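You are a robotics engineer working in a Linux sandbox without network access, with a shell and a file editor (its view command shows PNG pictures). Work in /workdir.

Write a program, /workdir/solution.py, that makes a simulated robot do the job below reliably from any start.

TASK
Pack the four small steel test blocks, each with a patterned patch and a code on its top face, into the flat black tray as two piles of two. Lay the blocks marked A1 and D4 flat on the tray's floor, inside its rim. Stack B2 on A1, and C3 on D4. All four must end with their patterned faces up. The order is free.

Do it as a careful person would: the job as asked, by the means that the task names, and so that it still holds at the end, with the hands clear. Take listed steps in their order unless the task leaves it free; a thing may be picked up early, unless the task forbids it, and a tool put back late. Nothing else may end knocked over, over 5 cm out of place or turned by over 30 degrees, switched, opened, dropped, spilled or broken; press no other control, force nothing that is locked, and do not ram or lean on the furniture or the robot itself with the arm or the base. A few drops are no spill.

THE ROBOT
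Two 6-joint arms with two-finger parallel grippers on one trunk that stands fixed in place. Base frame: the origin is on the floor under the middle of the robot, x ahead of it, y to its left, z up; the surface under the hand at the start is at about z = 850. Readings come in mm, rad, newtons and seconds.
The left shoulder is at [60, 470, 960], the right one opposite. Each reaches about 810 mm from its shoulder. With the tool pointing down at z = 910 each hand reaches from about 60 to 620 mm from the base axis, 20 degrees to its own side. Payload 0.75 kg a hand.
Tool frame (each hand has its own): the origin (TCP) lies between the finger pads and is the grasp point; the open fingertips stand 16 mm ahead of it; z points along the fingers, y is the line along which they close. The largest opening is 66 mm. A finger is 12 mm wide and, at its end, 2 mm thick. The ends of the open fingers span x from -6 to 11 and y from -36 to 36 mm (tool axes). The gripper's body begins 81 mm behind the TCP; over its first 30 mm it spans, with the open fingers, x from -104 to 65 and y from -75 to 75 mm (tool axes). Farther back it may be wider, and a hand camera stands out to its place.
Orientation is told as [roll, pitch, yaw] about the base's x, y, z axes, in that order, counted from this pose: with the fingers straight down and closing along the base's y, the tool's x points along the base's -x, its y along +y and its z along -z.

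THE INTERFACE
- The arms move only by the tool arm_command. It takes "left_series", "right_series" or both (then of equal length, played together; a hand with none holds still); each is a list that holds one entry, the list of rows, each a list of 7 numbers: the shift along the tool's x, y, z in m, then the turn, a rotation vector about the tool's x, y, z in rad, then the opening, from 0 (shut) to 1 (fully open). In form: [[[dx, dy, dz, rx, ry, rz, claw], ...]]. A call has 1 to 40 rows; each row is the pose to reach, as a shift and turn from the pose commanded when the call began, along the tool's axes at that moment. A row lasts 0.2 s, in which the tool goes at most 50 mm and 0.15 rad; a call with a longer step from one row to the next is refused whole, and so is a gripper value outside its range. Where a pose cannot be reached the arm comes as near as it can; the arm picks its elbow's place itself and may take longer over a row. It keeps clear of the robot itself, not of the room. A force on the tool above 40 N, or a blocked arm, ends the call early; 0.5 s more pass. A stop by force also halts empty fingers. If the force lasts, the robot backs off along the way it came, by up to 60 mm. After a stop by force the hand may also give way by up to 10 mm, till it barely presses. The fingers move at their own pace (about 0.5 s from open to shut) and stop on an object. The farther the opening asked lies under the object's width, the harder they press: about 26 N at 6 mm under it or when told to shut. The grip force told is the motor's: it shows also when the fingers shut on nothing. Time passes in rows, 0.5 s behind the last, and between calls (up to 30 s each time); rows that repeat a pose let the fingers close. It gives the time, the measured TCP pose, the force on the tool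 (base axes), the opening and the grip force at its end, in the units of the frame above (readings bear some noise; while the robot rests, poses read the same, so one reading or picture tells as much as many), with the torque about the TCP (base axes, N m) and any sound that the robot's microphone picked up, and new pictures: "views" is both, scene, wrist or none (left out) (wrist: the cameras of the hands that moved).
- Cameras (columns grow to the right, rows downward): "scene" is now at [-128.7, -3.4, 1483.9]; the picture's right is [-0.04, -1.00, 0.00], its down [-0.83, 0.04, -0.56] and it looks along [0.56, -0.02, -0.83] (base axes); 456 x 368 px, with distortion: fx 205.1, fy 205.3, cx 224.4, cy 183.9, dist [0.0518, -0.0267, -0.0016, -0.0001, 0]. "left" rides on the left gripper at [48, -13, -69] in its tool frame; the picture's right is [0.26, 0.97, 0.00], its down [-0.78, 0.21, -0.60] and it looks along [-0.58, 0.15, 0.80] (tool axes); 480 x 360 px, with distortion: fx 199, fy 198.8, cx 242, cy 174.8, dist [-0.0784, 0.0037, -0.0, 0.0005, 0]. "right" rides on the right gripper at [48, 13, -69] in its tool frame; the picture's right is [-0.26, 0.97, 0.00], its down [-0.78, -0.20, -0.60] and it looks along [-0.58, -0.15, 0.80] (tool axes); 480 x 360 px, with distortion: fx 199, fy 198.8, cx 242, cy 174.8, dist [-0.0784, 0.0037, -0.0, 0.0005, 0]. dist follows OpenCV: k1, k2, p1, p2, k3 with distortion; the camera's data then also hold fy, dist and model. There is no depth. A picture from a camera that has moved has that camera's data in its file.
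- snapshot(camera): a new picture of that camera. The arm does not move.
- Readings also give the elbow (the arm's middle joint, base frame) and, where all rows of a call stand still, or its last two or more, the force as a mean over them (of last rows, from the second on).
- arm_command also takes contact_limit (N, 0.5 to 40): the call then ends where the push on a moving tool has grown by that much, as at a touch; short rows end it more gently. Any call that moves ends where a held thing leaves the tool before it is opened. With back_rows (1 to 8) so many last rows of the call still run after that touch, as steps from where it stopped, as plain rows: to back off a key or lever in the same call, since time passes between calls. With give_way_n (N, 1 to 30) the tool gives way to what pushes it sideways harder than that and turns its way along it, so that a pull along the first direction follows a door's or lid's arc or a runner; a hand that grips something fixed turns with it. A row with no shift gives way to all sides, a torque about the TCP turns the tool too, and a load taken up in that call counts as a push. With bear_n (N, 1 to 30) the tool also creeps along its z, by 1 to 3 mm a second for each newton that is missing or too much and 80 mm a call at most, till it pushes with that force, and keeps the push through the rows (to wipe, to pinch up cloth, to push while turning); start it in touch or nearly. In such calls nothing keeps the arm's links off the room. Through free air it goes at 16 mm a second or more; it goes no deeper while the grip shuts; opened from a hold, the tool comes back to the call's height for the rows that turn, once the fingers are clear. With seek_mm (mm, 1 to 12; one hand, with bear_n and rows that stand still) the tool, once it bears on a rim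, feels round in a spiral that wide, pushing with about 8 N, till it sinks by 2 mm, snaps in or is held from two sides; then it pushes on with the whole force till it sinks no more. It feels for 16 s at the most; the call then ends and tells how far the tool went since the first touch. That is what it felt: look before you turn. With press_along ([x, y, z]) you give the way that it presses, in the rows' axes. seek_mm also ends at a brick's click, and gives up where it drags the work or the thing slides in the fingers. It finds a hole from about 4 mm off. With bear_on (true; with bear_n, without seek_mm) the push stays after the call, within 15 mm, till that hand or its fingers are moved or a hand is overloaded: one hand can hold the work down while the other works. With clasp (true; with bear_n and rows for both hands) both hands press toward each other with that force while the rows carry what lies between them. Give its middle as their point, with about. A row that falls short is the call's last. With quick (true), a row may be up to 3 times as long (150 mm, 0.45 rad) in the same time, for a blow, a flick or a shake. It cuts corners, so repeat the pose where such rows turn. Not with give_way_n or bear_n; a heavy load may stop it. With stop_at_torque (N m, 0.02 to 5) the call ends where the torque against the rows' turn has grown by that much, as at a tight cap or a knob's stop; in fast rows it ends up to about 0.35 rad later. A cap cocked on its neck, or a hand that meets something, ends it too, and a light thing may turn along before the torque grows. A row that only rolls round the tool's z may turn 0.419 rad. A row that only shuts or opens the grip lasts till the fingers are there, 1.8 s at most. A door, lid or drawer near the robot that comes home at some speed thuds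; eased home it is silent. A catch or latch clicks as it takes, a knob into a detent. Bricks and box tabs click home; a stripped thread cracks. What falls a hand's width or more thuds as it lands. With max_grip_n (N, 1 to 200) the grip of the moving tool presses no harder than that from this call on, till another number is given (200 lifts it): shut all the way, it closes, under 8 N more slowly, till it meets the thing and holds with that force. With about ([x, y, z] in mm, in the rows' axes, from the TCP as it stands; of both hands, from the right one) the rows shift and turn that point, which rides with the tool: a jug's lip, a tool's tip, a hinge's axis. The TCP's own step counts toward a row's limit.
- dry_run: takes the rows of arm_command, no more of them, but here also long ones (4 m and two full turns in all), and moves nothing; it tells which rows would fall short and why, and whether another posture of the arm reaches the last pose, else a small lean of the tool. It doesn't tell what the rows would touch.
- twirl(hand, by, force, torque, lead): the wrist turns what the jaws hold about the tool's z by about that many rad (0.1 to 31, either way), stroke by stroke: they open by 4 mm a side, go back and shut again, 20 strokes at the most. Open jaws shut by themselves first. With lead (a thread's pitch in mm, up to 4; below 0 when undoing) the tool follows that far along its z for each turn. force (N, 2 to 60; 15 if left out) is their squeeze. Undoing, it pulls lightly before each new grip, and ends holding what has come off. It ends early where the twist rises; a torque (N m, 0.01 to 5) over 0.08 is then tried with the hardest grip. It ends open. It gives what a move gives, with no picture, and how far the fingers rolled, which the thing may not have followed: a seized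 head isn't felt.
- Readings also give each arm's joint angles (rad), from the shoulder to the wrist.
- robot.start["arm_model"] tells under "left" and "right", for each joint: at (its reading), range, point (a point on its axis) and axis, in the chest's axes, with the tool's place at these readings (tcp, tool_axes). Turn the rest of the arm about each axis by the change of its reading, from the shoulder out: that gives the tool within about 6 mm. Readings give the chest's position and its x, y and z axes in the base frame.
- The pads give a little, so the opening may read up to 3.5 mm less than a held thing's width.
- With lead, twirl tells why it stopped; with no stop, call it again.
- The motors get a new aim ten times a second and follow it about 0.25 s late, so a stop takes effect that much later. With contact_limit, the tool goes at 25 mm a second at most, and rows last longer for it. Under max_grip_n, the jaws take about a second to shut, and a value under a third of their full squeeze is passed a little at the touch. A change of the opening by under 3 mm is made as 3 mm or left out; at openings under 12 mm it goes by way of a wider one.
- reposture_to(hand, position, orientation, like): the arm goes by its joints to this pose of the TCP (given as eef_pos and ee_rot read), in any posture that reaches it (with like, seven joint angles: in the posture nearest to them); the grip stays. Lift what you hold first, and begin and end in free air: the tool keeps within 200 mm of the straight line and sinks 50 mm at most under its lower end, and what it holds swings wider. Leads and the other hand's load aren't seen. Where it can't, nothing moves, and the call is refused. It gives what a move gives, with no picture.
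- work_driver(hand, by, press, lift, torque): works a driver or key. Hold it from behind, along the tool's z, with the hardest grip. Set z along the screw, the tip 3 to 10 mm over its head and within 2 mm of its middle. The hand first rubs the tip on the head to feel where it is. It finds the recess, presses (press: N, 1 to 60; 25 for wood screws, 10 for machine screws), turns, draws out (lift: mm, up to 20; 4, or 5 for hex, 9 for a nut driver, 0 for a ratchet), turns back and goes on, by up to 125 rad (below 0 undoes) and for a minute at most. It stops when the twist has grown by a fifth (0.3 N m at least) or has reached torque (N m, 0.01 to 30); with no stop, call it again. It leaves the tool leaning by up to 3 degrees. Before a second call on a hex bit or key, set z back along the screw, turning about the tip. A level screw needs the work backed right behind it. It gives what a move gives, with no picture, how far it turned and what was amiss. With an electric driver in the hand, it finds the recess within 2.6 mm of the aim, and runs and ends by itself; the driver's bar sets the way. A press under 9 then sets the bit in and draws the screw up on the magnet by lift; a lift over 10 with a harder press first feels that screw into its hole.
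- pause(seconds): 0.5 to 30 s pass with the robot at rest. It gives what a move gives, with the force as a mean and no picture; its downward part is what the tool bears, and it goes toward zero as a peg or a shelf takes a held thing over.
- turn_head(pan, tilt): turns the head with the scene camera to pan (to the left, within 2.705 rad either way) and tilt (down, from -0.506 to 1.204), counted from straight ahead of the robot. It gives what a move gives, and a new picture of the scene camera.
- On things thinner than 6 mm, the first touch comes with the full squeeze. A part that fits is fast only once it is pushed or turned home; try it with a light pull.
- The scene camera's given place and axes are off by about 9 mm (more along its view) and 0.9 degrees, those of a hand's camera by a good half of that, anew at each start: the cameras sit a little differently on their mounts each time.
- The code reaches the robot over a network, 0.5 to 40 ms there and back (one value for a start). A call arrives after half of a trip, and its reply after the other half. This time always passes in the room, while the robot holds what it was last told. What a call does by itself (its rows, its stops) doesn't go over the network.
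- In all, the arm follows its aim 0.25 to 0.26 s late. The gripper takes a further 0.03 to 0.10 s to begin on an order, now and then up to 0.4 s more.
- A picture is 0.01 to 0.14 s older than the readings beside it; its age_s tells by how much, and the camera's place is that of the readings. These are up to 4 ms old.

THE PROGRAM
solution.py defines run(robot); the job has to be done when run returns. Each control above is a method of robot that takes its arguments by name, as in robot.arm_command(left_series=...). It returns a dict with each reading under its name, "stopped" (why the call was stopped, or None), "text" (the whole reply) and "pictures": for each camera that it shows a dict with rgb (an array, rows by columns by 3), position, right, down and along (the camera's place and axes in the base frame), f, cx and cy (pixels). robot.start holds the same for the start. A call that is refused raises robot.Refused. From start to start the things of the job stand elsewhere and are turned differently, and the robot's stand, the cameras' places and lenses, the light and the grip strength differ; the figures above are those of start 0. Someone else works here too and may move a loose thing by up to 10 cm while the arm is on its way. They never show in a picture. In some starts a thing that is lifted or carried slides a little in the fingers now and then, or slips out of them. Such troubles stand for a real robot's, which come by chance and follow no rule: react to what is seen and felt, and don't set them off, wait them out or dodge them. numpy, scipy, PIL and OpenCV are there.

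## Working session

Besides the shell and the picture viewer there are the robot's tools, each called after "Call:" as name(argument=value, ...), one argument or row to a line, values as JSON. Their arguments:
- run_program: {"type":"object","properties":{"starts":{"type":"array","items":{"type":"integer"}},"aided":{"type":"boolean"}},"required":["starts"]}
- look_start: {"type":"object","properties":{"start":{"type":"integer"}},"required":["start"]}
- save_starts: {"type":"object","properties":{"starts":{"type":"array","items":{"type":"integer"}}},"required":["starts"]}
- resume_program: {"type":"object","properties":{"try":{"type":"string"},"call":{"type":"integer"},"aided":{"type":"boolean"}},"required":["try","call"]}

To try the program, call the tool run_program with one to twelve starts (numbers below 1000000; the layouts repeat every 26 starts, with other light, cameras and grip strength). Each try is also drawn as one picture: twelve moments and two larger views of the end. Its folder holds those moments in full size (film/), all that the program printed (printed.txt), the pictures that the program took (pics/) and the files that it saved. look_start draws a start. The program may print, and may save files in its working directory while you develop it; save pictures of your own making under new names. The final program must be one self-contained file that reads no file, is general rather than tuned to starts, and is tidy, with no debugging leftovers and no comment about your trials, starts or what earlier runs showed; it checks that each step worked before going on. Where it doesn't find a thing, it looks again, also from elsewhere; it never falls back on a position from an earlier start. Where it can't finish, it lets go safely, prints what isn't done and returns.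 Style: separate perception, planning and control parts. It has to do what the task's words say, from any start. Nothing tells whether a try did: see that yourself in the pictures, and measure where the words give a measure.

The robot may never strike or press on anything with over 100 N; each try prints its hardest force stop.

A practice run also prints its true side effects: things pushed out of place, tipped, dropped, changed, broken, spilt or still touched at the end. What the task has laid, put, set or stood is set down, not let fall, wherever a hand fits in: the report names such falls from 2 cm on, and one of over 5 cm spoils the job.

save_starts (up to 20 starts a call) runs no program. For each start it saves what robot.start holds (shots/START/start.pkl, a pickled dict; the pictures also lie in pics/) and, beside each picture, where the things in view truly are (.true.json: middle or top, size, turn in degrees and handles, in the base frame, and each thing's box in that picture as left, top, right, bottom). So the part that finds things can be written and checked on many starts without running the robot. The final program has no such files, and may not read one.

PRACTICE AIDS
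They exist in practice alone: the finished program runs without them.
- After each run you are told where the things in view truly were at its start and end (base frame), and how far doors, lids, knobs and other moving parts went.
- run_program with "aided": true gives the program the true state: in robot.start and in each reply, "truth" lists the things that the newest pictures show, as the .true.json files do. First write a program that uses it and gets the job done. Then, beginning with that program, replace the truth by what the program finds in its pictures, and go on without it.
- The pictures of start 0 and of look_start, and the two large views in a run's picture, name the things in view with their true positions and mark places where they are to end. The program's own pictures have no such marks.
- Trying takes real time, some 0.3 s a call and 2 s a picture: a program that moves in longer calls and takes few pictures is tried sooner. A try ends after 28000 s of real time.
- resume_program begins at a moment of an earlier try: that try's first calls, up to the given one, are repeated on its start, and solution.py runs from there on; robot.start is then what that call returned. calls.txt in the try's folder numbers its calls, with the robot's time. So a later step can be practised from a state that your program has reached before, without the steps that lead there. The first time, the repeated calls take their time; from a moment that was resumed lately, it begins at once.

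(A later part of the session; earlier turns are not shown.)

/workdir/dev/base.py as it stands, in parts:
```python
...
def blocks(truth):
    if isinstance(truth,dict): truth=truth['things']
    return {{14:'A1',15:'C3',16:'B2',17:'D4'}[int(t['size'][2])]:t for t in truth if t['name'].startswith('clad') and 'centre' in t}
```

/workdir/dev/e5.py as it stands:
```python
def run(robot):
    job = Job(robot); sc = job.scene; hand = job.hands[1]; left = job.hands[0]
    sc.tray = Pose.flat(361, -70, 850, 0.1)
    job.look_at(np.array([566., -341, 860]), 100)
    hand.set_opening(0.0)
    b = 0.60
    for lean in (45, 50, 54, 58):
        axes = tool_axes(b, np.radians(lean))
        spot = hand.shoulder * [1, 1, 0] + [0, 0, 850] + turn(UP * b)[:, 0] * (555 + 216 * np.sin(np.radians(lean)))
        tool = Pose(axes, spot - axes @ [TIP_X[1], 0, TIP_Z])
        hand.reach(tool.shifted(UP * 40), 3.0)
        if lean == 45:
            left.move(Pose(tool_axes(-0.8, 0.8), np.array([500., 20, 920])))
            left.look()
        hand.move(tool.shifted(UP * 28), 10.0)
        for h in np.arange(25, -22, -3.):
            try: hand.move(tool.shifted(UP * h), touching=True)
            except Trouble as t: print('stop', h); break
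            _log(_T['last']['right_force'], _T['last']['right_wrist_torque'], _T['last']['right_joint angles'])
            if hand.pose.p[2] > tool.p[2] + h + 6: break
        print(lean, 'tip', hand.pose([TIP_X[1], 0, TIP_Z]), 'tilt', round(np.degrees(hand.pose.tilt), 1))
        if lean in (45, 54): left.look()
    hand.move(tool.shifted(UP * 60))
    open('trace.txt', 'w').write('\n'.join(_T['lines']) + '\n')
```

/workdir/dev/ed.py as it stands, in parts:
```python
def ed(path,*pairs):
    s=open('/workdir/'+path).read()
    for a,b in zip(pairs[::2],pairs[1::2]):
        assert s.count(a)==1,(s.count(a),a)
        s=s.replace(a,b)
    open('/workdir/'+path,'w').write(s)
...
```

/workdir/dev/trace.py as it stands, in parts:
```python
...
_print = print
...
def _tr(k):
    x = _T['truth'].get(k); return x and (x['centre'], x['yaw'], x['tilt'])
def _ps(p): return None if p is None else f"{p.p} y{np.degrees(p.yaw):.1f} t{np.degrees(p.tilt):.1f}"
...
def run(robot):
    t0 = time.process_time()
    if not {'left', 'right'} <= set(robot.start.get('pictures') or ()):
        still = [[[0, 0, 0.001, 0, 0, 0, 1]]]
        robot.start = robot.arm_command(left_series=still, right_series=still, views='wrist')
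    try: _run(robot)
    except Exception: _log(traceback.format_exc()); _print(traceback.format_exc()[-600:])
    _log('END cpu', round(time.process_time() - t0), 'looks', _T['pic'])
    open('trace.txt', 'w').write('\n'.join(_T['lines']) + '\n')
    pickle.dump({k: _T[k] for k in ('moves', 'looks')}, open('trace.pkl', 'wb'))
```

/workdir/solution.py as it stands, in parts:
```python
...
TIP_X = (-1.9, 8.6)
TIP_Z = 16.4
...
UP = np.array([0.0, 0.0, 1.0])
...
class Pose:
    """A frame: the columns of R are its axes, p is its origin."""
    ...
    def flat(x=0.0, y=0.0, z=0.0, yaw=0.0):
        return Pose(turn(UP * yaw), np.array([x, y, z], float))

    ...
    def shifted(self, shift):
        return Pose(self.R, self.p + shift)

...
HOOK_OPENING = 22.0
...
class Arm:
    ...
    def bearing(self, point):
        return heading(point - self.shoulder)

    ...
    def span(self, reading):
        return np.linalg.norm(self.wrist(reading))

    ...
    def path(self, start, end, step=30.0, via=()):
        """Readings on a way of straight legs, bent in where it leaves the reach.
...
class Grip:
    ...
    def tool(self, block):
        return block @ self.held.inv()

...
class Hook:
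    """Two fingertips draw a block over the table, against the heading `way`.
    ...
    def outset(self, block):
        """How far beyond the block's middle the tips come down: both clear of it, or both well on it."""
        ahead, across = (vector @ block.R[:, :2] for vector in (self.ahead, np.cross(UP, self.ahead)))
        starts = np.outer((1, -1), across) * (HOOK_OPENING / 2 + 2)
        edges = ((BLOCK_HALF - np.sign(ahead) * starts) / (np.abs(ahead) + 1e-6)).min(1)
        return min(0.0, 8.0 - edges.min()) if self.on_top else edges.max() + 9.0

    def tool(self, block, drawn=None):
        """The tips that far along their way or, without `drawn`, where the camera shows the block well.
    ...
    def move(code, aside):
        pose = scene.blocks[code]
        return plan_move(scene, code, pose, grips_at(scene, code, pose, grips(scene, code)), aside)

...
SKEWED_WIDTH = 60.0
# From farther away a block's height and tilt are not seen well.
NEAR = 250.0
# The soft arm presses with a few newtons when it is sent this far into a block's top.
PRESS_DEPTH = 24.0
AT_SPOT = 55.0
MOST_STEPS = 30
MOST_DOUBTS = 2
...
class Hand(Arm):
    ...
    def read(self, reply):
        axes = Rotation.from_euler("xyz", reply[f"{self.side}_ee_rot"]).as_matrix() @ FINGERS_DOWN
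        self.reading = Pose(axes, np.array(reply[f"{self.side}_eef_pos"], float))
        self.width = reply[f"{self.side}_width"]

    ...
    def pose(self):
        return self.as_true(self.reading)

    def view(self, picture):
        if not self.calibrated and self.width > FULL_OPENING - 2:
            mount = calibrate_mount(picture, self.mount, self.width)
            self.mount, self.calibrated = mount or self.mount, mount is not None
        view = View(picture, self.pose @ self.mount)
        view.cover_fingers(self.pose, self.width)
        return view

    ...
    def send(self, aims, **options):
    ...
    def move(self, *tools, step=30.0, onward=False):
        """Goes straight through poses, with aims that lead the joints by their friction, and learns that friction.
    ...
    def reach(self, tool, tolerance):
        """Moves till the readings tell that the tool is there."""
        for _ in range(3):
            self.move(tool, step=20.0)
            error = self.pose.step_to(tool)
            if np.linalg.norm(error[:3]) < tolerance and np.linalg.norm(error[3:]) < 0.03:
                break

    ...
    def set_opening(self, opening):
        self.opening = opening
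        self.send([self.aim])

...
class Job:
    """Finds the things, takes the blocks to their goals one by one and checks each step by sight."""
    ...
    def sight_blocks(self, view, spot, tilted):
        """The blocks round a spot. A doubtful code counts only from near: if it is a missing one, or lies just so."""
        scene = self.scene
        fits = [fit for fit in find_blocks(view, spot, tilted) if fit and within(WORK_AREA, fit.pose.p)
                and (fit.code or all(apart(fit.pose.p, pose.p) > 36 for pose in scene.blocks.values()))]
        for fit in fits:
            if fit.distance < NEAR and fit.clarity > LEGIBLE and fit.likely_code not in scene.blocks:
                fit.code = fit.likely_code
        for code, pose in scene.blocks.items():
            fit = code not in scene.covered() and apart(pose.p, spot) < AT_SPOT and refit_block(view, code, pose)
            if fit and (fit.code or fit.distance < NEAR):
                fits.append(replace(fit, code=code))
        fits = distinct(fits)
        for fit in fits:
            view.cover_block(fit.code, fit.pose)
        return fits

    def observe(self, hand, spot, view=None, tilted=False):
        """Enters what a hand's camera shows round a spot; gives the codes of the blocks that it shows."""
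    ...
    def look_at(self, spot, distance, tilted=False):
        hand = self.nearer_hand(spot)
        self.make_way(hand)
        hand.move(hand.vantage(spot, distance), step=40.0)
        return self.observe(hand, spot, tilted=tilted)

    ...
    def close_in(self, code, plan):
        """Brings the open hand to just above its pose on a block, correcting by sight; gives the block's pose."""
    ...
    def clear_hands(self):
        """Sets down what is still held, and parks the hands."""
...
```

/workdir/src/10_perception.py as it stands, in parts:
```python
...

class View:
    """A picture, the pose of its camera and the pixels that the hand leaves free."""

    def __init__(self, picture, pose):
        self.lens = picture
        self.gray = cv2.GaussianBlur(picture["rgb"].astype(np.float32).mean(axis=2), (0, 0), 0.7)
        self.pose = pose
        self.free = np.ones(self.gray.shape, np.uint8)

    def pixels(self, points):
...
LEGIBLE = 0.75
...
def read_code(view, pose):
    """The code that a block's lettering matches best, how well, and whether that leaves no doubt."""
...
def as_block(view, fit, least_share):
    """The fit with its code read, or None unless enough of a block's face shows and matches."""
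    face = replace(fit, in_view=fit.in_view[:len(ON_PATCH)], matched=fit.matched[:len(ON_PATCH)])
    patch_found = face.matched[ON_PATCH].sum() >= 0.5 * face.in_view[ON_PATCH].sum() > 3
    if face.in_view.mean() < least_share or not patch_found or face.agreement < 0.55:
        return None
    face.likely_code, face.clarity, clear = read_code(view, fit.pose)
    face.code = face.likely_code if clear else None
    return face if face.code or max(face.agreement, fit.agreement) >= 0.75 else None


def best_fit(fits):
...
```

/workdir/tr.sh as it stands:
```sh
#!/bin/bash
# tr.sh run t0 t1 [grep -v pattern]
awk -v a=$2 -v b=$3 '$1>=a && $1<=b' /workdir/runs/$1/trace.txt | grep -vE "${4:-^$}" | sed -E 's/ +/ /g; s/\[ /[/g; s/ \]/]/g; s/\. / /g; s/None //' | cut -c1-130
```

Call:
resume_program(
  try="018_start48",
  call=41,
  aided=true,
)

```text
start 48: the program ran to its end; ended at 1264 s after 483 calls; force stops 3, the hardest at 40 N; side effects: none; picture: runs/021_start48/film.png
truly, at the start (base frame, mm): clad test coupon middle [451.0, 37.0, 857.0], turned -61.0 degrees; nozzle tray top [362.0, -124.0, 853.0], turned 169.0 degrees; clad test coupon middle [456.0, -294.0, 858.0], turned -81.0 degrees; clad test coupon middle [658.0, -91.0, 858.0], turned 153.0 degrees; clad test coupon middle [627.0, -290.0, 857.0], turned -69.0 degrees; nozzle tray middle [362.0, -124.0, 857.0], turned 171.0 degrees; black strap clamp middle [656.0, 110.0, 871.0], turned -86.0 degrees; dusting brush middle [728.0, 18.0, 858.0], turned 0.0 degrees
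truly, at the end (base frame, mm): clad test coupon middle [451.0, 37.0, 857.0], turned -61.0 degrees; nozzle tray top [362.0, -124.0, 853.0], turned 169.0 degrees; clad test coupon middle [456.0, -294.0, 858.0], turned -81.0 degrees; clad test coupon middle [676.0, -41.0, 858.0], turned 130.0 degrees; clad test coupon middle [547.0, -311.0, 857.0], turned -76.0 degrees; safety goggles middle [560.0, 520.0, 887.0], turned -80.0 degrees; nozzle tray middle [362.0, -124.0, 857.0], turned 171.0 degrees; wire brush middle [670.0, 450.0, 870.0], turned -87.0 degrees
222s B2 is not where it was seen
251s stopped in row 17 (right hand): the force on the tool passed its limit at 40 N (the readings are from after the stop); the commanded pose is now the measured one
286s B2 is not where it was seen
306s B2 is not where it was seen
1258s Not done: A1, D4, B2, C3 not seen packed (too many steps failed).
```

```bash
cd /workdir && for r in 020_start24 021_start48; do grep -E "TAKE|DRAG|SLIDE|PLACED|PRINT|END" runs/$r/trace.txt | cut -c1-140 | head -24; done;  ./tr.sh 021_start48 104 256 "level|crept" | head -120
```

```text
  84.3 TAKE D4 right lean 0 [ 402.5 -330.8  865.5] y38.9 t0.0
 123.5 PLACED D4 True off [ 3.2 -1.  -0.1] y-0.8 t1.1 ([406.0, -157.0, 862.0], 165.0, 0)
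 123.5 SLIDE B2 right press lean 61 [-88.2 -57.   -0. ] [727.4 -38.8 864.5] y-160.0 t0.0
 160.8 TAKE A1 right lean 15 [294.6  53.6 862.5] y60.1 t0.0
 186.4 PRINT a block slipped from the right hand
 195.8 TAKE A1 right lean 15 [310.4  58.3 862.5] y46.8 t0.0
 240.4 PLACED A1 True off [3.7 0.2 0.3] y-0.2 t1.4 ([428.0, -77.0, 861.0], 165.0, 0)
 240.4 TAKE C3 right lean 10 [ 544.3 -235.4  863.5] y-163.9 t0.0
 275.9 PRINT C3 was not borne at the expected height
 300.6 PLACED C3 True off [-5.   1.2  0. ] y-0.1 t0.2 ([403.0, -154.0, 878.0], 165.0, 0)
 377.1 PRINT Not done: B2 not seen packed (no way found to take the next block).
 397.7 END cpu 164 looks 44
 128.5 SLIDE B2 right press lean 56 [-85.7 -60.6  -0. ] [679.  -32.6 864.5] y-46.4 t0.0
 167.4 SLIDE B2 right press lean 55 [-85.7 -60.6  -0. ] [679.3 -32.1 864.5] y-47.2 t0.0
 205.3 SLIDE B2 right press lean 55 [-85.7 -60.6  -0. ] [679.6 -32.  864.5] y-47.2 t0.0
 222.0 PRINT B2 is not where it was seen
 225.3 SLIDE B2 right press lean 60 [-67.2 -80.7  -0. ] [679.9 -32.5 864.5] y-47.1 t0.0
 251.2 PRINT stopped in row 17 (right hand): the force on the tool passed its limit at 40 N (the readings are from after the stop); the comm
 270.6 SLIDE B2 right press lean 61 [-98.5 -36.3  -0. ] [680.2 -32.1 864.5] y-47.0 t0.0
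 286.3 PRINT B2 is not where it was seen
 290.4 SLIDE B2 right press lean 55 [-85.9 -60.4  -0. ] [680.5 -33.5 864.5] y-46.9 t0.0
 306.0 PRINT B2 is not where it was seen
 309.6 SLIDE B2 right press lean 60 [-67.2 -80.7  -0. ] [680.2 -32.6 864.5] y-47.1 t0.0
 346.5 SLIDE B2 right press lean 60 [-67.1 -80.8  -0. ] [679.  -32.  864.5] y-47.2 t0.0
 382.7 SLIDE B2 right press lean 60 [-67.1 -80.8  -0. ] [679.  -32.1 864.5] y-47.2 t0.0
 418.7 SLIDE B2 right press lean 60 [-67.2 -80.7  -0. ] [680.  -32.5 864.5] y-47.0 t0.0
 455.6 SLIDE B2 right press lean 60 [-67.1 -80.7  -0. ] [679.2 -32.1 864.5] y-47.2 t0.0
 492.6 SLIDE B2 right press lean 60 [-67.2 -80.7  -0. ] [679.2 -32.5 864.5] y-47.3 t0.0
 529.4 SLIDE B2 right press lean 60 [-67.2 -80.7  -0. ] [679.4 -32.7 864.5] y-47.2 t0.0
 564.7 SLIDE B2 right press lean 60 [-67.1 -80.7  -0. ] [679.3 -32.4 864.5] y-47.2 t0.0
 610.4 SLIDE B2 right press lean 60 [-67.1 -80.7  -0. ] [679.1 -32.4 864.5] y-47.4 t0.0
 665.2 SLIDE B2 right press lean 60 [-67.1 -80.7  -0. ] [678.9 -32.7 864.5] y-47.4 t0.0
 701.7 SLIDE B2 right press lean 60 [-67.1 -80.7  -0. ] [678.8 -32.8 864.5] y-47.4 t0.0
 751.8 SLIDE B2 right press lean 56 [-67.1 -80.7  -0. ] [672.9 -36.9 864.5] y-46.5 t0.0
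 786.9 SLIDE B2 right press lean 60 [-67.1 -80.7  -0. ] [678.8 -32.6 864.5] y-47.4 t0.0
 822.6 SLIDE B2 right press lean 60 [-67.2 -80.7  -0. ] [679.1 -33.  864.5] y-47.3 t0.0
 105.6 look 1 l [295.9 468.9 1057.3] 
 105.6 look 2 r [593.1 -127.7 982.7] 
 105.6 block [683.8 -41.4 852.2] y-45.9 t2.9 view 1.00 agr 0.90 r 
 108.3 move l [300 470 1060.] err [-1.6 0.1 1.2] [0.1 -0.4 0.3] span 383 F 14 Fz -10
 109.7 move r [625.7 -81.7 934.] err [0.6 2.5 -6.5] [-0.4 0.4 0.4] span 577 F 27 Fz -2
 110.5 look 3 r [627.1 -78.2 927.8] 
 110.5 block B2 [682 -36.8 855.8] y-46.4 t4.1 view 1.00 agr 0.77 r ([676.0, -39.0, 858.0], 131.0, 0)
 113.5 move r [466.7 -140.7 1039.2] err [2.3 1.2 -4.5] [0.2 -0.2 -0.1] span 572 F 8 Fz -7
 114.3 look 4 r [467.9 -140.3 1036.1] 
 114.3 block C3 [558.8 -310.2 859.2] y107.0 t1.0 view 1.00 agr 0.94 r ([547.0, -311.0, 857.0], -76.0, 0)
 116.2 move r [549.4 -161.8 1030.4] err [2.3 1.6 2.4] [0.3 -0.9 -0.] span 574 F 13 Fz -1
 117.0 look 5 r [553.3 -160 1032.3] 
 119.7 move r [350 -130 1040.] err [0.3 0.5 -7.1] [-0.6 0.5 0.] span 522 F 21 Fz 3
 120.4 look 6 r [349 -129.7 1032.8] 
 120.4 block D4 [469.9 -290.9 860.9] y102.3 t1.0 view 1.00 agr 0.94 r ([456.0, -294.0, 858.0], -81.0, 0)
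 120.4 block [447.7 44.2 856.7] y122.1 t1.3 view 1.00 agr 0.88 r 
 120.4 block C3 [562.1 -303 857.4] y107.1 t1.4 view 1.00 agr 0.83 r ([547.0, -311.0, 857.0], -76.0, 0)
 120.4 tray [364.2 -125 850.3] y173.7 t1.6 view 1.00 agr 1.00 ([362.0, -124.0, 857.0], 171.0, 0)
 124.0 move r [300 -470 1060.] err [-1.7 3.6 -2.2] [0.3 0.2 0.5] span 379 F 13 Fz 3
 127.8 move l [442.1 51 953.2] err [0.8 -0.2 -5.] [1 -0 -0.1] span 576 F 8 Fz 1
 128.5 look 7 l [442.8 50.3 948.1] 
 128.5 block A1 [453.5 43.6 858.4] y119.0 t1.5 view 1.00 agr 1.00 r ([451.0, 37.0, 857.0], -61.0, 0)
 128.5 SLIDE B2 right press lean 56 [-85.7 -60.6 -0.] [679 -32.6 864.5] y-46.4 t0.0
 140.7 move l [300 470 1060.] err [1 -3.3 1.8] [-0.6 -0.7 -0.3] span 385 F 13 Fz 4
 143.8 move r [583.7 -99.9 978.8] err [0.2 1 -2.2] [-0.3 0.1 0.4] span 511 F 18 Fz 1
 144.6 look 8 r [585.3 -97.6 976.] 
 144.6 block B2 [681.3 -28.3 867.1] y-46.3 t2.2 view 1.00 agr 0.75 r ([676.0, -39.0, 858.0], 131.0, 0)
 147.0 move r [620.4 -68.6 939.3] err [-0.5 1.4 -3.1] [-0.3 0.5 -0.1] span 548 F 24 Fz -1
 147.8 look 9 r [620 -66.4 936.] 
 147.8 block B2 [679.3 -29.4 866.2] y-47.0 t0.6 view 1.00 agr 0.79 r ([676.0, -39.0, 858.0], 131.0, 0)
 151.1 move r [663.2 -40 894.5] err [2.7 -2.2 -0.4] [-0.2 0.1 -0.2] span 578 F 28 Fz 4
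 151.9 move r [663.2 -40 894.5] err [1.6 1.6 1.5] [0.3 -0.6 0.1] span 578 F 27 Fz -4
 152.8 move r [663.2 -40 882.5] err [0.3 2.2 5.4] [0.8 -0.6 0.2] span 576 F 10 Fz 7
 156.8 move r o [584.7 -95.5 860.5] err [5.6 4.5 14.7] [1.2 -1.6 -0.4] span 560 F 16 Fz 5
 158.6 move r o [589.6 -92.1 911.5] err [-1.4 0.1 -7.] [-0.5 0.7 0.4] span 572 F 8 Fz -8
 159.7 move r [575.9 -100.8 936.1] err [0.6 1.8 2.5] [0.3 -0.2 0.2] span 566 F 30 Fz -1
 160.7 move r [576.5 -99 938.6] err [-1 -0.5 -0.4] [-0 0.2 0.1] span 565 F 22 Fz -2
 161.6 move r [549.9 -120.4 1004.9] err [-1.5 2.2 0.6] [0.1 -0.3 0.3] span 573 F 7 Fz -7
 162.4 look 10 r [547 -119 1005.4] 
 162.4 block [675.3 -32.3 858.8] y-46.6 t1.8 view 1.00 agr 0.88 r 
 166.7 move r [623.5 -68.7 933.4] err [1.8 -1.5 3.4] [0 -0.2 -0.4] span 575 F 26 Fz -1
 167.4 look 11 r [627.1 -69.4 936.8] 
 167.4 block B2 [678.4 -32.2 864.2] y-47.2 t0.7 view 1.00 agr 0.75 r ([677.0, -39.0, 858.0], 131.0, 0)
 167.4 SLIDE B2 right press lean 55 [-85.7 -60.6 -0.] [679.3 -32.1 864.5] y-47.2 t0.0
 180.6 move r [584 -99.4 978.8] err [5 -0.5 -1.3] [0.4 -0.3 -0.3] span 508 F 23 Fz -2
 181.4 look 12 r [587.4 -101.1 977.] 
 181.4 block B2 [678 -27.5 863.8] y-47.1 t0.7 view 1.00 agr 0.77 r ([677.0, -39.0, 858.0], 131.0, 0)
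 184.0 move r [620.1 -68.1 939.3] err [-2.9 0.8 -2.5] [-0.1 0.1 0.3] span 544 F 24 Fz -0
 184.7 look 13 r [617.6 -66.9 937.] 
 184.7 block B2 [678.8 -28.4 865.8] y-47.0 t0.1 view 1.00 agr 0.83 r ([677.0, -39.0, 858.0], 131.0, 0)
 188.3 move r [663.3 -39.1 894.5] err [3.3 -1.5 1.6] [-0 -0.2 0.2] span 579 F 28 Fz 3
 189.1 move r [663.3 -39.1 894.5] err [2.9 1 2.1] [0.6 -0.5 -0.1] span 579 F 33 Fz -4
 189.8 move r [663.3 -39.1 894.5] err [-2.1 -2.1 -5.6] [-0.7 0.7 -0.1] span 576 F 31 Fz -7
 190.5 move r [663.3 -39.1 882.5] err [2.7 0.7 6.1] [0.4 -0.5 -0.2] span 578 F 26 Fz 6
 194.6 move r o [584.8 -94.6 860.5] err [4.9 3.1 15.1] [1.1 -1.6 -0.4] span 559 F 15 Fz 4
 196.4 move r o [589.7 -91.2 911.5] err [-0.9 -0.3 -1.3] [-0.4 0.3 0.1] span 573 F 8 Fz -8
 197.5 move r [576.2 -100.3 941.6] err [-1.8 0.7 -1.2] [-0.1 0.5 0.2] span 565 F 29 Fz -1
 198.5 move r [574.4 -99.6 940.4] err [-0.9 0 0.2] [-0.1 0.1 0.1] span 565 F 21 Fz -1
 199.5 move r [550 -119.6 1004.9] err [-0.4 -1.7 1.8] [0.1 -0.1 -0.4] span 573 F 9 Fz -8
 200.3 look 14 r [549.7 -121.1 1008.5] 
 200.3 block [674.6 -32.6 860.1] y-46.6 t1.8 view 1.00 agr 0.88 r 
 204.6 move r [624.2 -68.2 933.4] err [3.5 -2.8 2.9] [0.1 -0.3 -0.4] span 576 F 27 Fz -1
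 205.3 look 15 r [628.8 -70.1 936.2] 
 205.3 block B2 [678.6 -32.1 864.5] y-47.2 t0.8 view 1.00 agr 0.75 r ([677.0, -39.0, 858.0], 131.0, 0)
 205.3 SLIDE B2 right press lean 55 [-85.7 -60.6 -0.] [679.6 -32 864.5] y-47.2 t0.0
 217.9 move r [584.4 -99.3 978.8] err [3.7 -2.1 -0.5] [0.2 -0.2 -0.3] span 507 F 21 Fz -1
 218.7 look 16 r [586.6 -102.4 977.9] 
 218.7 block B2 [678.1 -27.3 863.8] y-47.0 t0.9 view 1.00 agr 0.75 r ([677.0, -39.0, 858.0], 131.0, 0)
 221.3 move r [619.8 -68 939.3] err [-0.7 -0.9 -0.6] [-0.2 0.1 0.2] span 544 F 25 Fz -0
 222.0 look 17 r [619.5 -68.5 938.8] 
 222.0 refit B2 ([677.0, -39.0, 858.0], 131.0, 0)
 222.0 PRINT B2 is not where it was seen
 224.6 move r [603.7 -80.2 984.8] err [-1.8 0.8 -0.7] [-0.3 0.2 0.3] span 573 F 28 Fz -4
 225.3 look 18 r [601.6 -79.3 984.5] 
 225.3 block B2 [678.1 -32.6 863.9] y-47.1 t0.9 view 1.00 agr 0.83 r ([677.0, -39.0, 858.0], 131.0, 0)
 225.3 SLIDE B2 right press lean 60 [-67.2 -80.7 -0.] [679.9 -32.5 864.5] y-47.1 t0.0
 236.8 move r [602.8 -125 978.9] err [3.3 -3 -2.2] [-0.5 -0.5 -0.1] span 509 F 23 Fz -2
 237.6 look 19 r [605.8 -128.4 977.2] 
 237.6 block B2 [674.9 -21.9 863.4] y-45.7 t0.9 view 1.00 agr 0.85 r ([677.0, -39.0, 858.0], 131.0, 0)
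 240.0 move r [628.4 -78.3 941.9] err [0.8 1 -0.7] [-0 0.2 0.2] span 547 F 23 Fz -0
 240.8 look 20 r [629.7 -76.8 940.9] 
 240.8 block B2 [675.8 -26.3 867.3] y-46.7 t0.6 view 1.00 agr 0.83 r ([677.0, -39.0, 858.0], 131.0, 0)
 244.3 move r [662.8 -40.9 894.] err [-0.3 2.6 1.8] [0.1 -0.2 0.1] span 577 F 25 Fz 6
 245.0 move r [662.8 -40.9 894.] err [3 0.1 2.4] [0.3 -0.3 -0.3] span 578 F 18 Fz -4
 245.8 move r [662.8 -40.9 894.] err [-2 1 -6.8] [-0.4 0.3 0.3] span 576 F 32 Fz -8
 246.8 move r [662.8 -40.9 882.] err [2.1 -2 5.] [0.7 -0.4 -0.3] span 575 F 10 Fz 10
 251.2 move r o [601.2 -114.9 860.5] err [0.8 3.5 14.1] [1.2 -1 -0.5] span 553 F 0 Fz -0
 251.2 PRINT stopped in row 17 (right hand): the force on the tool passed its limit at 40 N (the readings are from after the stop)
 252.3 move r [590.3 -125.2 904.5] err [1.8 -3.6 13.7] [0.5 -1 -0.6] span 540 F 25 Fz -4
 253.6 move r [585.1 -136.7 935.] err [-0.8 -3.2 11.8] [0.5 -0.7 -0.] span 533 F 22 Fz -3
 255.4 move r [564.3 -135.5 1004.9] err [-2.7 -3.7 16.1] [0.3 -1 -0.3] span 575 F 28 Fz -8
```

```bash
cd /workdir && cat > dev/e6.py <<'E'

def _run(robot):
    job = Job(robot); sc = job.scene
    for hand in job.hands:
        job.observe(hand, hand.pose.p + [100, 0, 0], hand.view(robot.start["pictures"][hand.side]))
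    job.look_at(np.array([676., -39, 864]), 90.)
    sc.tray, sc.tray_found = Pose.flat(362, -124, 850, 3), True
    hand = job.hands[1]
    def tell(tag):
        r = hand.send([hand.aim], views='scene'); tip = hand.pose([TIP_X[1], 0, TIP_Z])
        _print(tag, 'tip', tip, f'lean {np.degrees(hand.pose.tilt):.1f} span {hand.span(hand.reading):.0f}', np.array(r['right_force']), _tr('B2')[:2])
    for extra, depth in ((8, 24), (8, 45)):
        job.look_at(np.array([676., -39, 864]), 90.)
        hook = Hook('B2', hand, hand.bearing(sc.blocks['B2'].p), True, 30)
        block = job.close_in('B2', hook); _print('block', _ps(block), hook.outset(block))
        hand.set_opening(HOOK_OPENING)
        t = hook.tool(block, -extra)
        hand.reach(t.shifted(UP * 12), 3.0); tell('above')
        hand.move(t, step=10.); tell('at')
        for d in np.linspace(0, depth, 4)[1:]:
            hand.move(t.shifted(-UP * d), step=10., onward=True); tell(f'down {d:.0f}')
        for d in (6, 12, 18, 24):
            hand.move(hook.tool(block, d - extra).shifted(-UP * depth), step=10., onward=True); tell(f'drawn {d}')
        hand.move(hook.tool(block, d - extra).shifted(UP * 27), step=10., onward=True); tell('up')
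    job.clear_hands()
E
cat src/*.py dev/trace.py dev/e6.py > solution.py
```

```text
(no output)
```

Call:
resume_program(
  try="018_start48",
  call=41,
  aided=true,
)

```text
start 48: the program ran to its end; ended at 116 s after 8 calls; force stops 0; side effects: none; picture: runs/022_start48/film.png
truly, at the start (base frame, mm): clad test coupon middle [451.0, 37.0, 857.0], turned -61.0 degrees; nozzle tray top [362.0, -124.0, 853.0], turned 169.0 degrees; clad test coupon middle [456.0, -294.0, 858.0], turned -81.0 degrees; clad test coupon middle [658.0, -91.0, 858.0], turned 153.0 degrees; clad test coupon middle [627.0, -290.0, 857.0], turned -69.0 degrees; nozzle tray middle [362.0, -124.0, 857.0], turned 171.0 degrees; black strap clamp middle [656.0, 110.0, 871.0], turned -86.0 degrees; dusting brush middle [728.0, 18.0, 858.0], turned 0.0 degrees
truly, at the end (base frame, mm): clad test coupon middle [451.0, 37.0, 857.0], turned -61.0 degrees; nozzle tray top [362.0, -124.0, 853.0], turned 169.0 degrees; clad test coupon middle [456.0, -294.0, 858.0], turned -81.0 degrees; clad test coupon middle [676.0, -39.0, 858.0], turned 131.0 degrees; clad test coupon middle [547.0, -311.0, 857.0], turned -76.0 degrees; dusting brush middle [728.0, 18.0, 858.0], turned 0.0 degrees; nozzle tray middle [362.0, -124.0, 857.0], turned 171.0 degrees; black strap clamp middle [656.0, 110.0, 871.0], turned -86.0 degrees; safety goggles middle [560.0, 520.0, 887.0], turned -80.0 degrees; steel parts dish middle [795.0, 115.0, 863.0], turned -90.0 degrees; 28 mm clamp washer middle [815.0, 135.0, 855.0], turned -90.0 degrees; 22 mm spanner middle [735.0, 198.0, 856.0], turned 0.0 degrees; short stop pin middle [900.0, 150.0, 855.0], turned -90.0 degrees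; wire brush middle [670.0, 450.0, 870.0], turned -87.0 degrees
Traceback (most recent call last):
  File "solution.py", line 1785, in run
    try: _run(robot)
         ~~~~^^^^^^^
  File "solution.py", line 1804, in _run
    block = job.close_in('B2', hook); _print('block', _ps(block), hook.outset(block))
  File "solution.py", line 1478, in close_in
    raise Trouble(f"{code} is not where it was seen")
<run_path>.Trouble: B2 is not where it was seen
```

```bash
cd /workdir && python3 - <<'E'
import sys;sys.path.insert(0,'dev')
from ed import *
ed(C,'''# From farther away a block's height and tilt are not seen well.
NEAR = 250.0
''','',
'''            if fit.distance < NEAR and fit.clarity > LEGIBLE and fit.likely_code not in scene.blocks:
''','''            if fit.likely_code and fit.likely_code not in scene.blocks:
''')
ed(P,'''    face.likely_code, face.clarity, clear = read_code(view, fit.pose)
    face.code = face.likely_code if clear else None
    return face if face.code or max(face.agreement, fit.agreement) >= 0.75 else None
''','''    code, face.clarity, clear = read_code(view, fit.pose)
    face.code = code if clear else None
    face.likely_code = code if face.clarity > LEGIBLE and face.distance < NEAR else None
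    return face if face.code or max(face.agreement, fit.agreement) >= (0.62 if face.likely_code else 0.75) else None
''',
'''class View:
''','''# From farther away a block's height and tilt are not seen well.
NEAR = 250.0


class View:
''')
E
head -8 src/10_perception.py; cat src/*.py dev/trace.py dev/e6.py > solution.py
```

```text
# -------------------------------------------------------------------------------- perception

# From farther away a block's height and tilt are not seen well.
NEAR = 250.0


class View:
    """A picture, the pose of its camera and the pixels that the hand leaves free."""
```

Call:
resume_program(
  try="018_start48",
  call=41,
  aided=true,
)

```text
start 48: the program ran to its end; ended at 180 s after 65 calls; force stops 0; side effects: none; picture: runs/023_start48/film.png
truly, at the start (base frame, mm): clad test coupon middle [451.0, 37.0, 857.0], turned -61.0 degrees; nozzle tray top [362.0, -124.0, 853.0], turned 169.0 degrees; clad test coupon middle [456.0, -294.0, 858.0], turned -81.0 degrees; clad test coupon middle [658.0, -91.0, 858.0], turned 153.0 degrees; clad test coupon middle [627.0, -290.0, 857.0], turned -69.0 degrees; nozzle tray middle [362.0, -124.0, 857.0], turned 171.0 degrees; black strap clamp middle [656.0, 110.0, 871.0], turned -86.0 degrees; dusting brush middle [728.0, 18.0, 858.0], turned 0.0 degrees
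truly, at the end (base frame, mm): clad test coupon middle [451.0, 37.0, 857.0], turned -61.0 degrees; nozzle tray top [362.0, -124.0, 853.0], turned 169.0 degrees; clad test coupon middle [456.0, -294.0, 858.0], turned -81.0 degrees; clad test coupon middle [651.0, -58.0, 858.0], turned 140.0 degrees; clad test coupon middle [547.0, -311.0, 857.0], turned -76.0 degrees; safety goggles middle [560.0, 520.0, 887.0], turned -80.0 degrees; nozzle tray middle [362.0, -124.0, 857.0], turned 171.0 degrees; wire brush middle [670.0, 450.0, 870.0], turned -87.0 degrees
block [678.9 -28.4 864.5] y-46.8 t0.0 -10.385039065867566
above tip [677.  -29.  874.9] lean 56.3 span 583 [-24.1 -18.5   2.9] ([676.0, -39.0, 858.0], 131.0)
at tip [678.8 -28.3 871.4] lean 57.2 span 583 [6.3 5.6 8.9] ([676.0, -39.0, 858.0], 131.0)
down 8 tip [680.5 -27.4 871.3] lean 57.9 span 583 [-7.  -6.  10.5] ([676.0, -39.0, 858.0], 131.0)
down 16 tip [682.1 -26.5 871.4] lean 58.9 span 583 [ 0.4  0.  12.9] ([676.0, -39.0, 858.0], 131.0)
down 24 tip [683.7 -25.4 871.3] lean 59.6 span 583 [-4.7 -2.1 16. ] ([676.0, -39.0, 858.0], 131.0)
drawn 6 tip [676.7 -29.6 871.3] lean 57.4 span 580 [10.5  8.1  2.6] ([676.0, -39.0, 858.0], 131.0)
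drawn 12 tip [671.6 -31.2 871.3] lean 56.4 span 577 [17.2 14.2  2.6] ([676.0, -39.0, 858.0], 131.0)
drawn 18 tip [667.5 -35.3 871.5] lean 56.4 span 571 [20.3 15.7  4.4] ([676.0, -39.0, 858.0], 131.0)
drawn 24 tip [662.1 -38.4 871.6] lean 54.8 span 569 [11.6  9.9  4.3] ([676.0, -39.0, 858.0], 131.0)
up tip [656.9 -43.  889.6] lean 51.5 span 572 [ 0.7  0.6 -8.9] ([676.0, -39.0, 858.0], 131.0)
block [678.9 -28.4 864.5] y-46.9 t0.0 -10.410761739432154
above tip [677.8 -28.8 878.5] lean 56.7 span 583 [-21.3 -17.1   3.9] ([676.0, -39.0, 858.0], 131.0)
at tip [679.5 -29.3 871.8] lean 57.3 span 582 [1.7 2.1 9.1] ([676.0, -39.0, 858.0], 131.0)
down 15 tip [681.5 -27.5 871.4] lean 58.8 span 581 [-8.7 -6.  12.7] ([676.0, -39.0, 858.0], 131.0)
down 30 tip [684.6 -25.4 871.4] lean 59.9 span 583 [-12.7 -11.5  15.4] ([676.0, -39.0, 858.0], 131.0)
down 45 tip [687.7 -23.1 869.3] lean 61.5 span 583 [-10.   -9.3  18.4] ([675.0, -41.0, 858.0], 132.0)
drawn 6 tip [682.9 -26.4 869.5] lean 59.8 span 581 [19.3 17.2  4.4] ([671.0, -44.0, 858.0], 132.0)
drawn 12 tip [677.7 -30.4 869.6] lean 57.9 span 579 [19.3 14.4  5.4] ([667.0, -48.0, 858.0], 132.0)
drawn 18 tip [672.8 -32.4 869.5] lean 58.0 span 573 [21.9 18.2  7.6] ([662.0, -50.0, 858.0], 134.0)
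drawn 24 tip [667.4 -36.2 869.9] lean 56.5 span 570 [18.2 14.9  5.9] ([658.0, -54.0, 858.0], 136.0)
up tip [657.5 -42.7 893.1] lean 52.0 span 571 [ 9.9  7.9 -7.7] ([651.0, -58.0, 858.0], 140.0)
```

```bash
cd /workdir && python3 - <<'E'
s=open('dev/e6.py').read()
s=s.replace("for extra, depth in ((8, 24), (8, 45)):","for extra, depth, op in ((-8, 45, 22.), (-8, 45, 0.), (-12, 65, 22.)):").replace("hand.set_opening(HOOK_OPENING)","hand.set_opening(op)").replace("np.linspace(0, depth, 4)[1:]","np.linspace(0, depth, 3)[1:]").replace("(6, 12, 18, 24)","(6, 12, 18)").replace("tell('above')","pass")
open('dev/e6.py','w').write(s)
E
cat src/*.py dev/trace.py dev/e6.py > solution.py
```

```text
(no output)
```

Call:
resume_program(
  try="018_start48",
  call=41,
  aided=true,
)

```text
start 48: the program ran to its end; ended at 198 s after 77 calls; force stops 0; side effects: none; picture: runs/024_start48/film.png
truly, at the start (base frame, mm): clad test coupon middle [451.0, 37.0, 857.0], turned -61.0 degrees; nozzle tray top [362.0, -124.0, 853.0], turned 169.0 degrees; clad test coupon middle [456.0, -294.0, 858.0], turned -81.0 degrees; clad test coupon middle [658.0, -91.0, 858.0], turned 153.0 degrees; clad test coupon middle [627.0, -290.0, 857.0], turned -69.0 degrees; nozzle tray middle [362.0, -124.0, 857.0], turned 171.0 degrees; black strap clamp middle [656.0, 110.0, 871.0], turned -86.0 degrees; dusting brush middle [728.0, 18.0, 858.0], turned 0.0 degrees
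truly, at the end (base frame, mm): clad test coupon middle [451.0, 37.0, 857.0], turned -61.0 degrees; nozzle tray top [362.0, -124.0, 853.0], turned 169.0 degrees; clad test coupon middle [456.0, -294.0, 858.0], turned -81.0 degrees; clad test coupon middle [679.0, -38.0, 858.0], turned 130.0 degrees; clad test coupon middle [547.0, -311.0, 857.0], turned -76.0 degrees; safety goggles middle [560.0, 520.0, 887.0], turned -80.0 degrees; nozzle tray middle [362.0, -124.0, 857.0], turned 171.0 degrees; wire brush middle [670.0, 450.0, 870.0], turned -87.0 degrees
block [678.7 -28.3 864.5] y-46.9 t0.0 -10.399901562355815
at tip [665.9 -36.3 871.2] lean 54.4 span 574 [4.  3.4 7.8] ([676.0, -39.0, 858.0], 131.0)
down 22 tip [669.7 -33.1 871.2] lean 56.9 span 573 [-3.8 -2.7 15.6] ([676.0, -39.0, 858.0], 131.0)
down 45 tip [674.7 -28.7 870.9] lean 58.8 span 575 [-13.5 -13.7  21.1] ([676.0, -39.0, 858.0], 131.0)
drawn 6 tip [666.8 -32.4 870.9] lean 56.9 span 571 [13.9 11.9 11.7] ([676.0, -40.0, 858.0], 131.0)
drawn 12 tip [661.9 -35.9 871.1] lean 57.2 span 564 [16.1 14.4 13. ] ([676.0, -40.0, 858.0], 131.0)
drawn 18 tip [656.7 -40.4 869. ] lean 55.2 span 562 [12.7 11.4 10.7] ([677.0, -39.0, 858.0], 131.0)
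up tip [648.8 -47.7 883.2] lean 49.7 span 567 [ 0.2  0.6 -9.1] ([677.0, -39.0, 858.0], 131.0)
block [679.6 -28.1 864.5] y-47.0 t0.0 -10.428314631870546
at tip [668.2 -37.5 871.7] lean 54.6 span 575 [6.6 6.1 7.7] ([677.0, -39.0, 858.0], 131.0)
down 22 tip [670.  -33.2 871.6] lean 56.7 span 574 [-2.2 -1.2 15.9] ([677.0, -39.0, 858.0], 131.0)
down 45 tip [674.6 -28.4 871.4] lean 58.8 span 575 [-12.3 -12.9  20.3] ([677.0, -39.0, 858.0], 131.0)
drawn 6 tip [668.4 -32.6 871.3] lean 56.8 span 572 [13.7 12.5 10.1] ([677.0, -39.0, 858.0], 131.0)
drawn 12 tip [663.1 -34.8 871.3] lean 56.9 span 567 [16.  13.9 12.3] ([677.0, -39.0, 858.0], 131.0)
drawn 18 tip [657.9 -40.5 869.4] lean 55.0 span 563 [15.3 11.3  9.2] ([677.0, -39.0, 858.0], 131.0)
up tip [648.2 -47.5 891. ] lean 50.2 span 566 [-0.3  0.2 -8.7] ([677.0, -39.0, 858.0], 131.0)
block [679.7 -27.6 864.5] y-47.1 t0.0 -10.441763755486686
at tip [663.4 -39.1 871.8] lean 54.3 span 571 [2.4 2.6 7.7] ([677.0, -39.0, 858.0], 131.0)
down 32 tip [668.5 -33.1 871.7] lean 57.5 span 571 [-6.2 -4.7 18.3] ([677.0, -39.0, 858.0], 131.0)
down 65 tip [674.8 -25.6 871.4] lean 60.6 span 573 [-15.4 -14.5  26.3] ([678.0, -39.0, 858.0], 131.0)
drawn 6 tip [669.3 -31.5 871.2] lean 58.6 span 570 [11.6 11.2 12.7] ([678.0, -39.0, 858.0], 131.0)
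drawn 12 tip [663.1 -33.1 871.4] lean 58.7 span 563 [11.9 14.  14.4] ([678.0, -39.0, 858.0], 131.0)
drawn 18 tip [657.1 -38.2 869.1] lean 56.7 span 560 [ 0.3  1.5 14.4] ([678.0, -38.0, 858.0], 130.0)
up tip [646.1 -49.3 892.5] lean 50.1 span 564 [ 0.8 -0.6 -8.8] ([679.0, -38.0, 858.0], 130.0)
```

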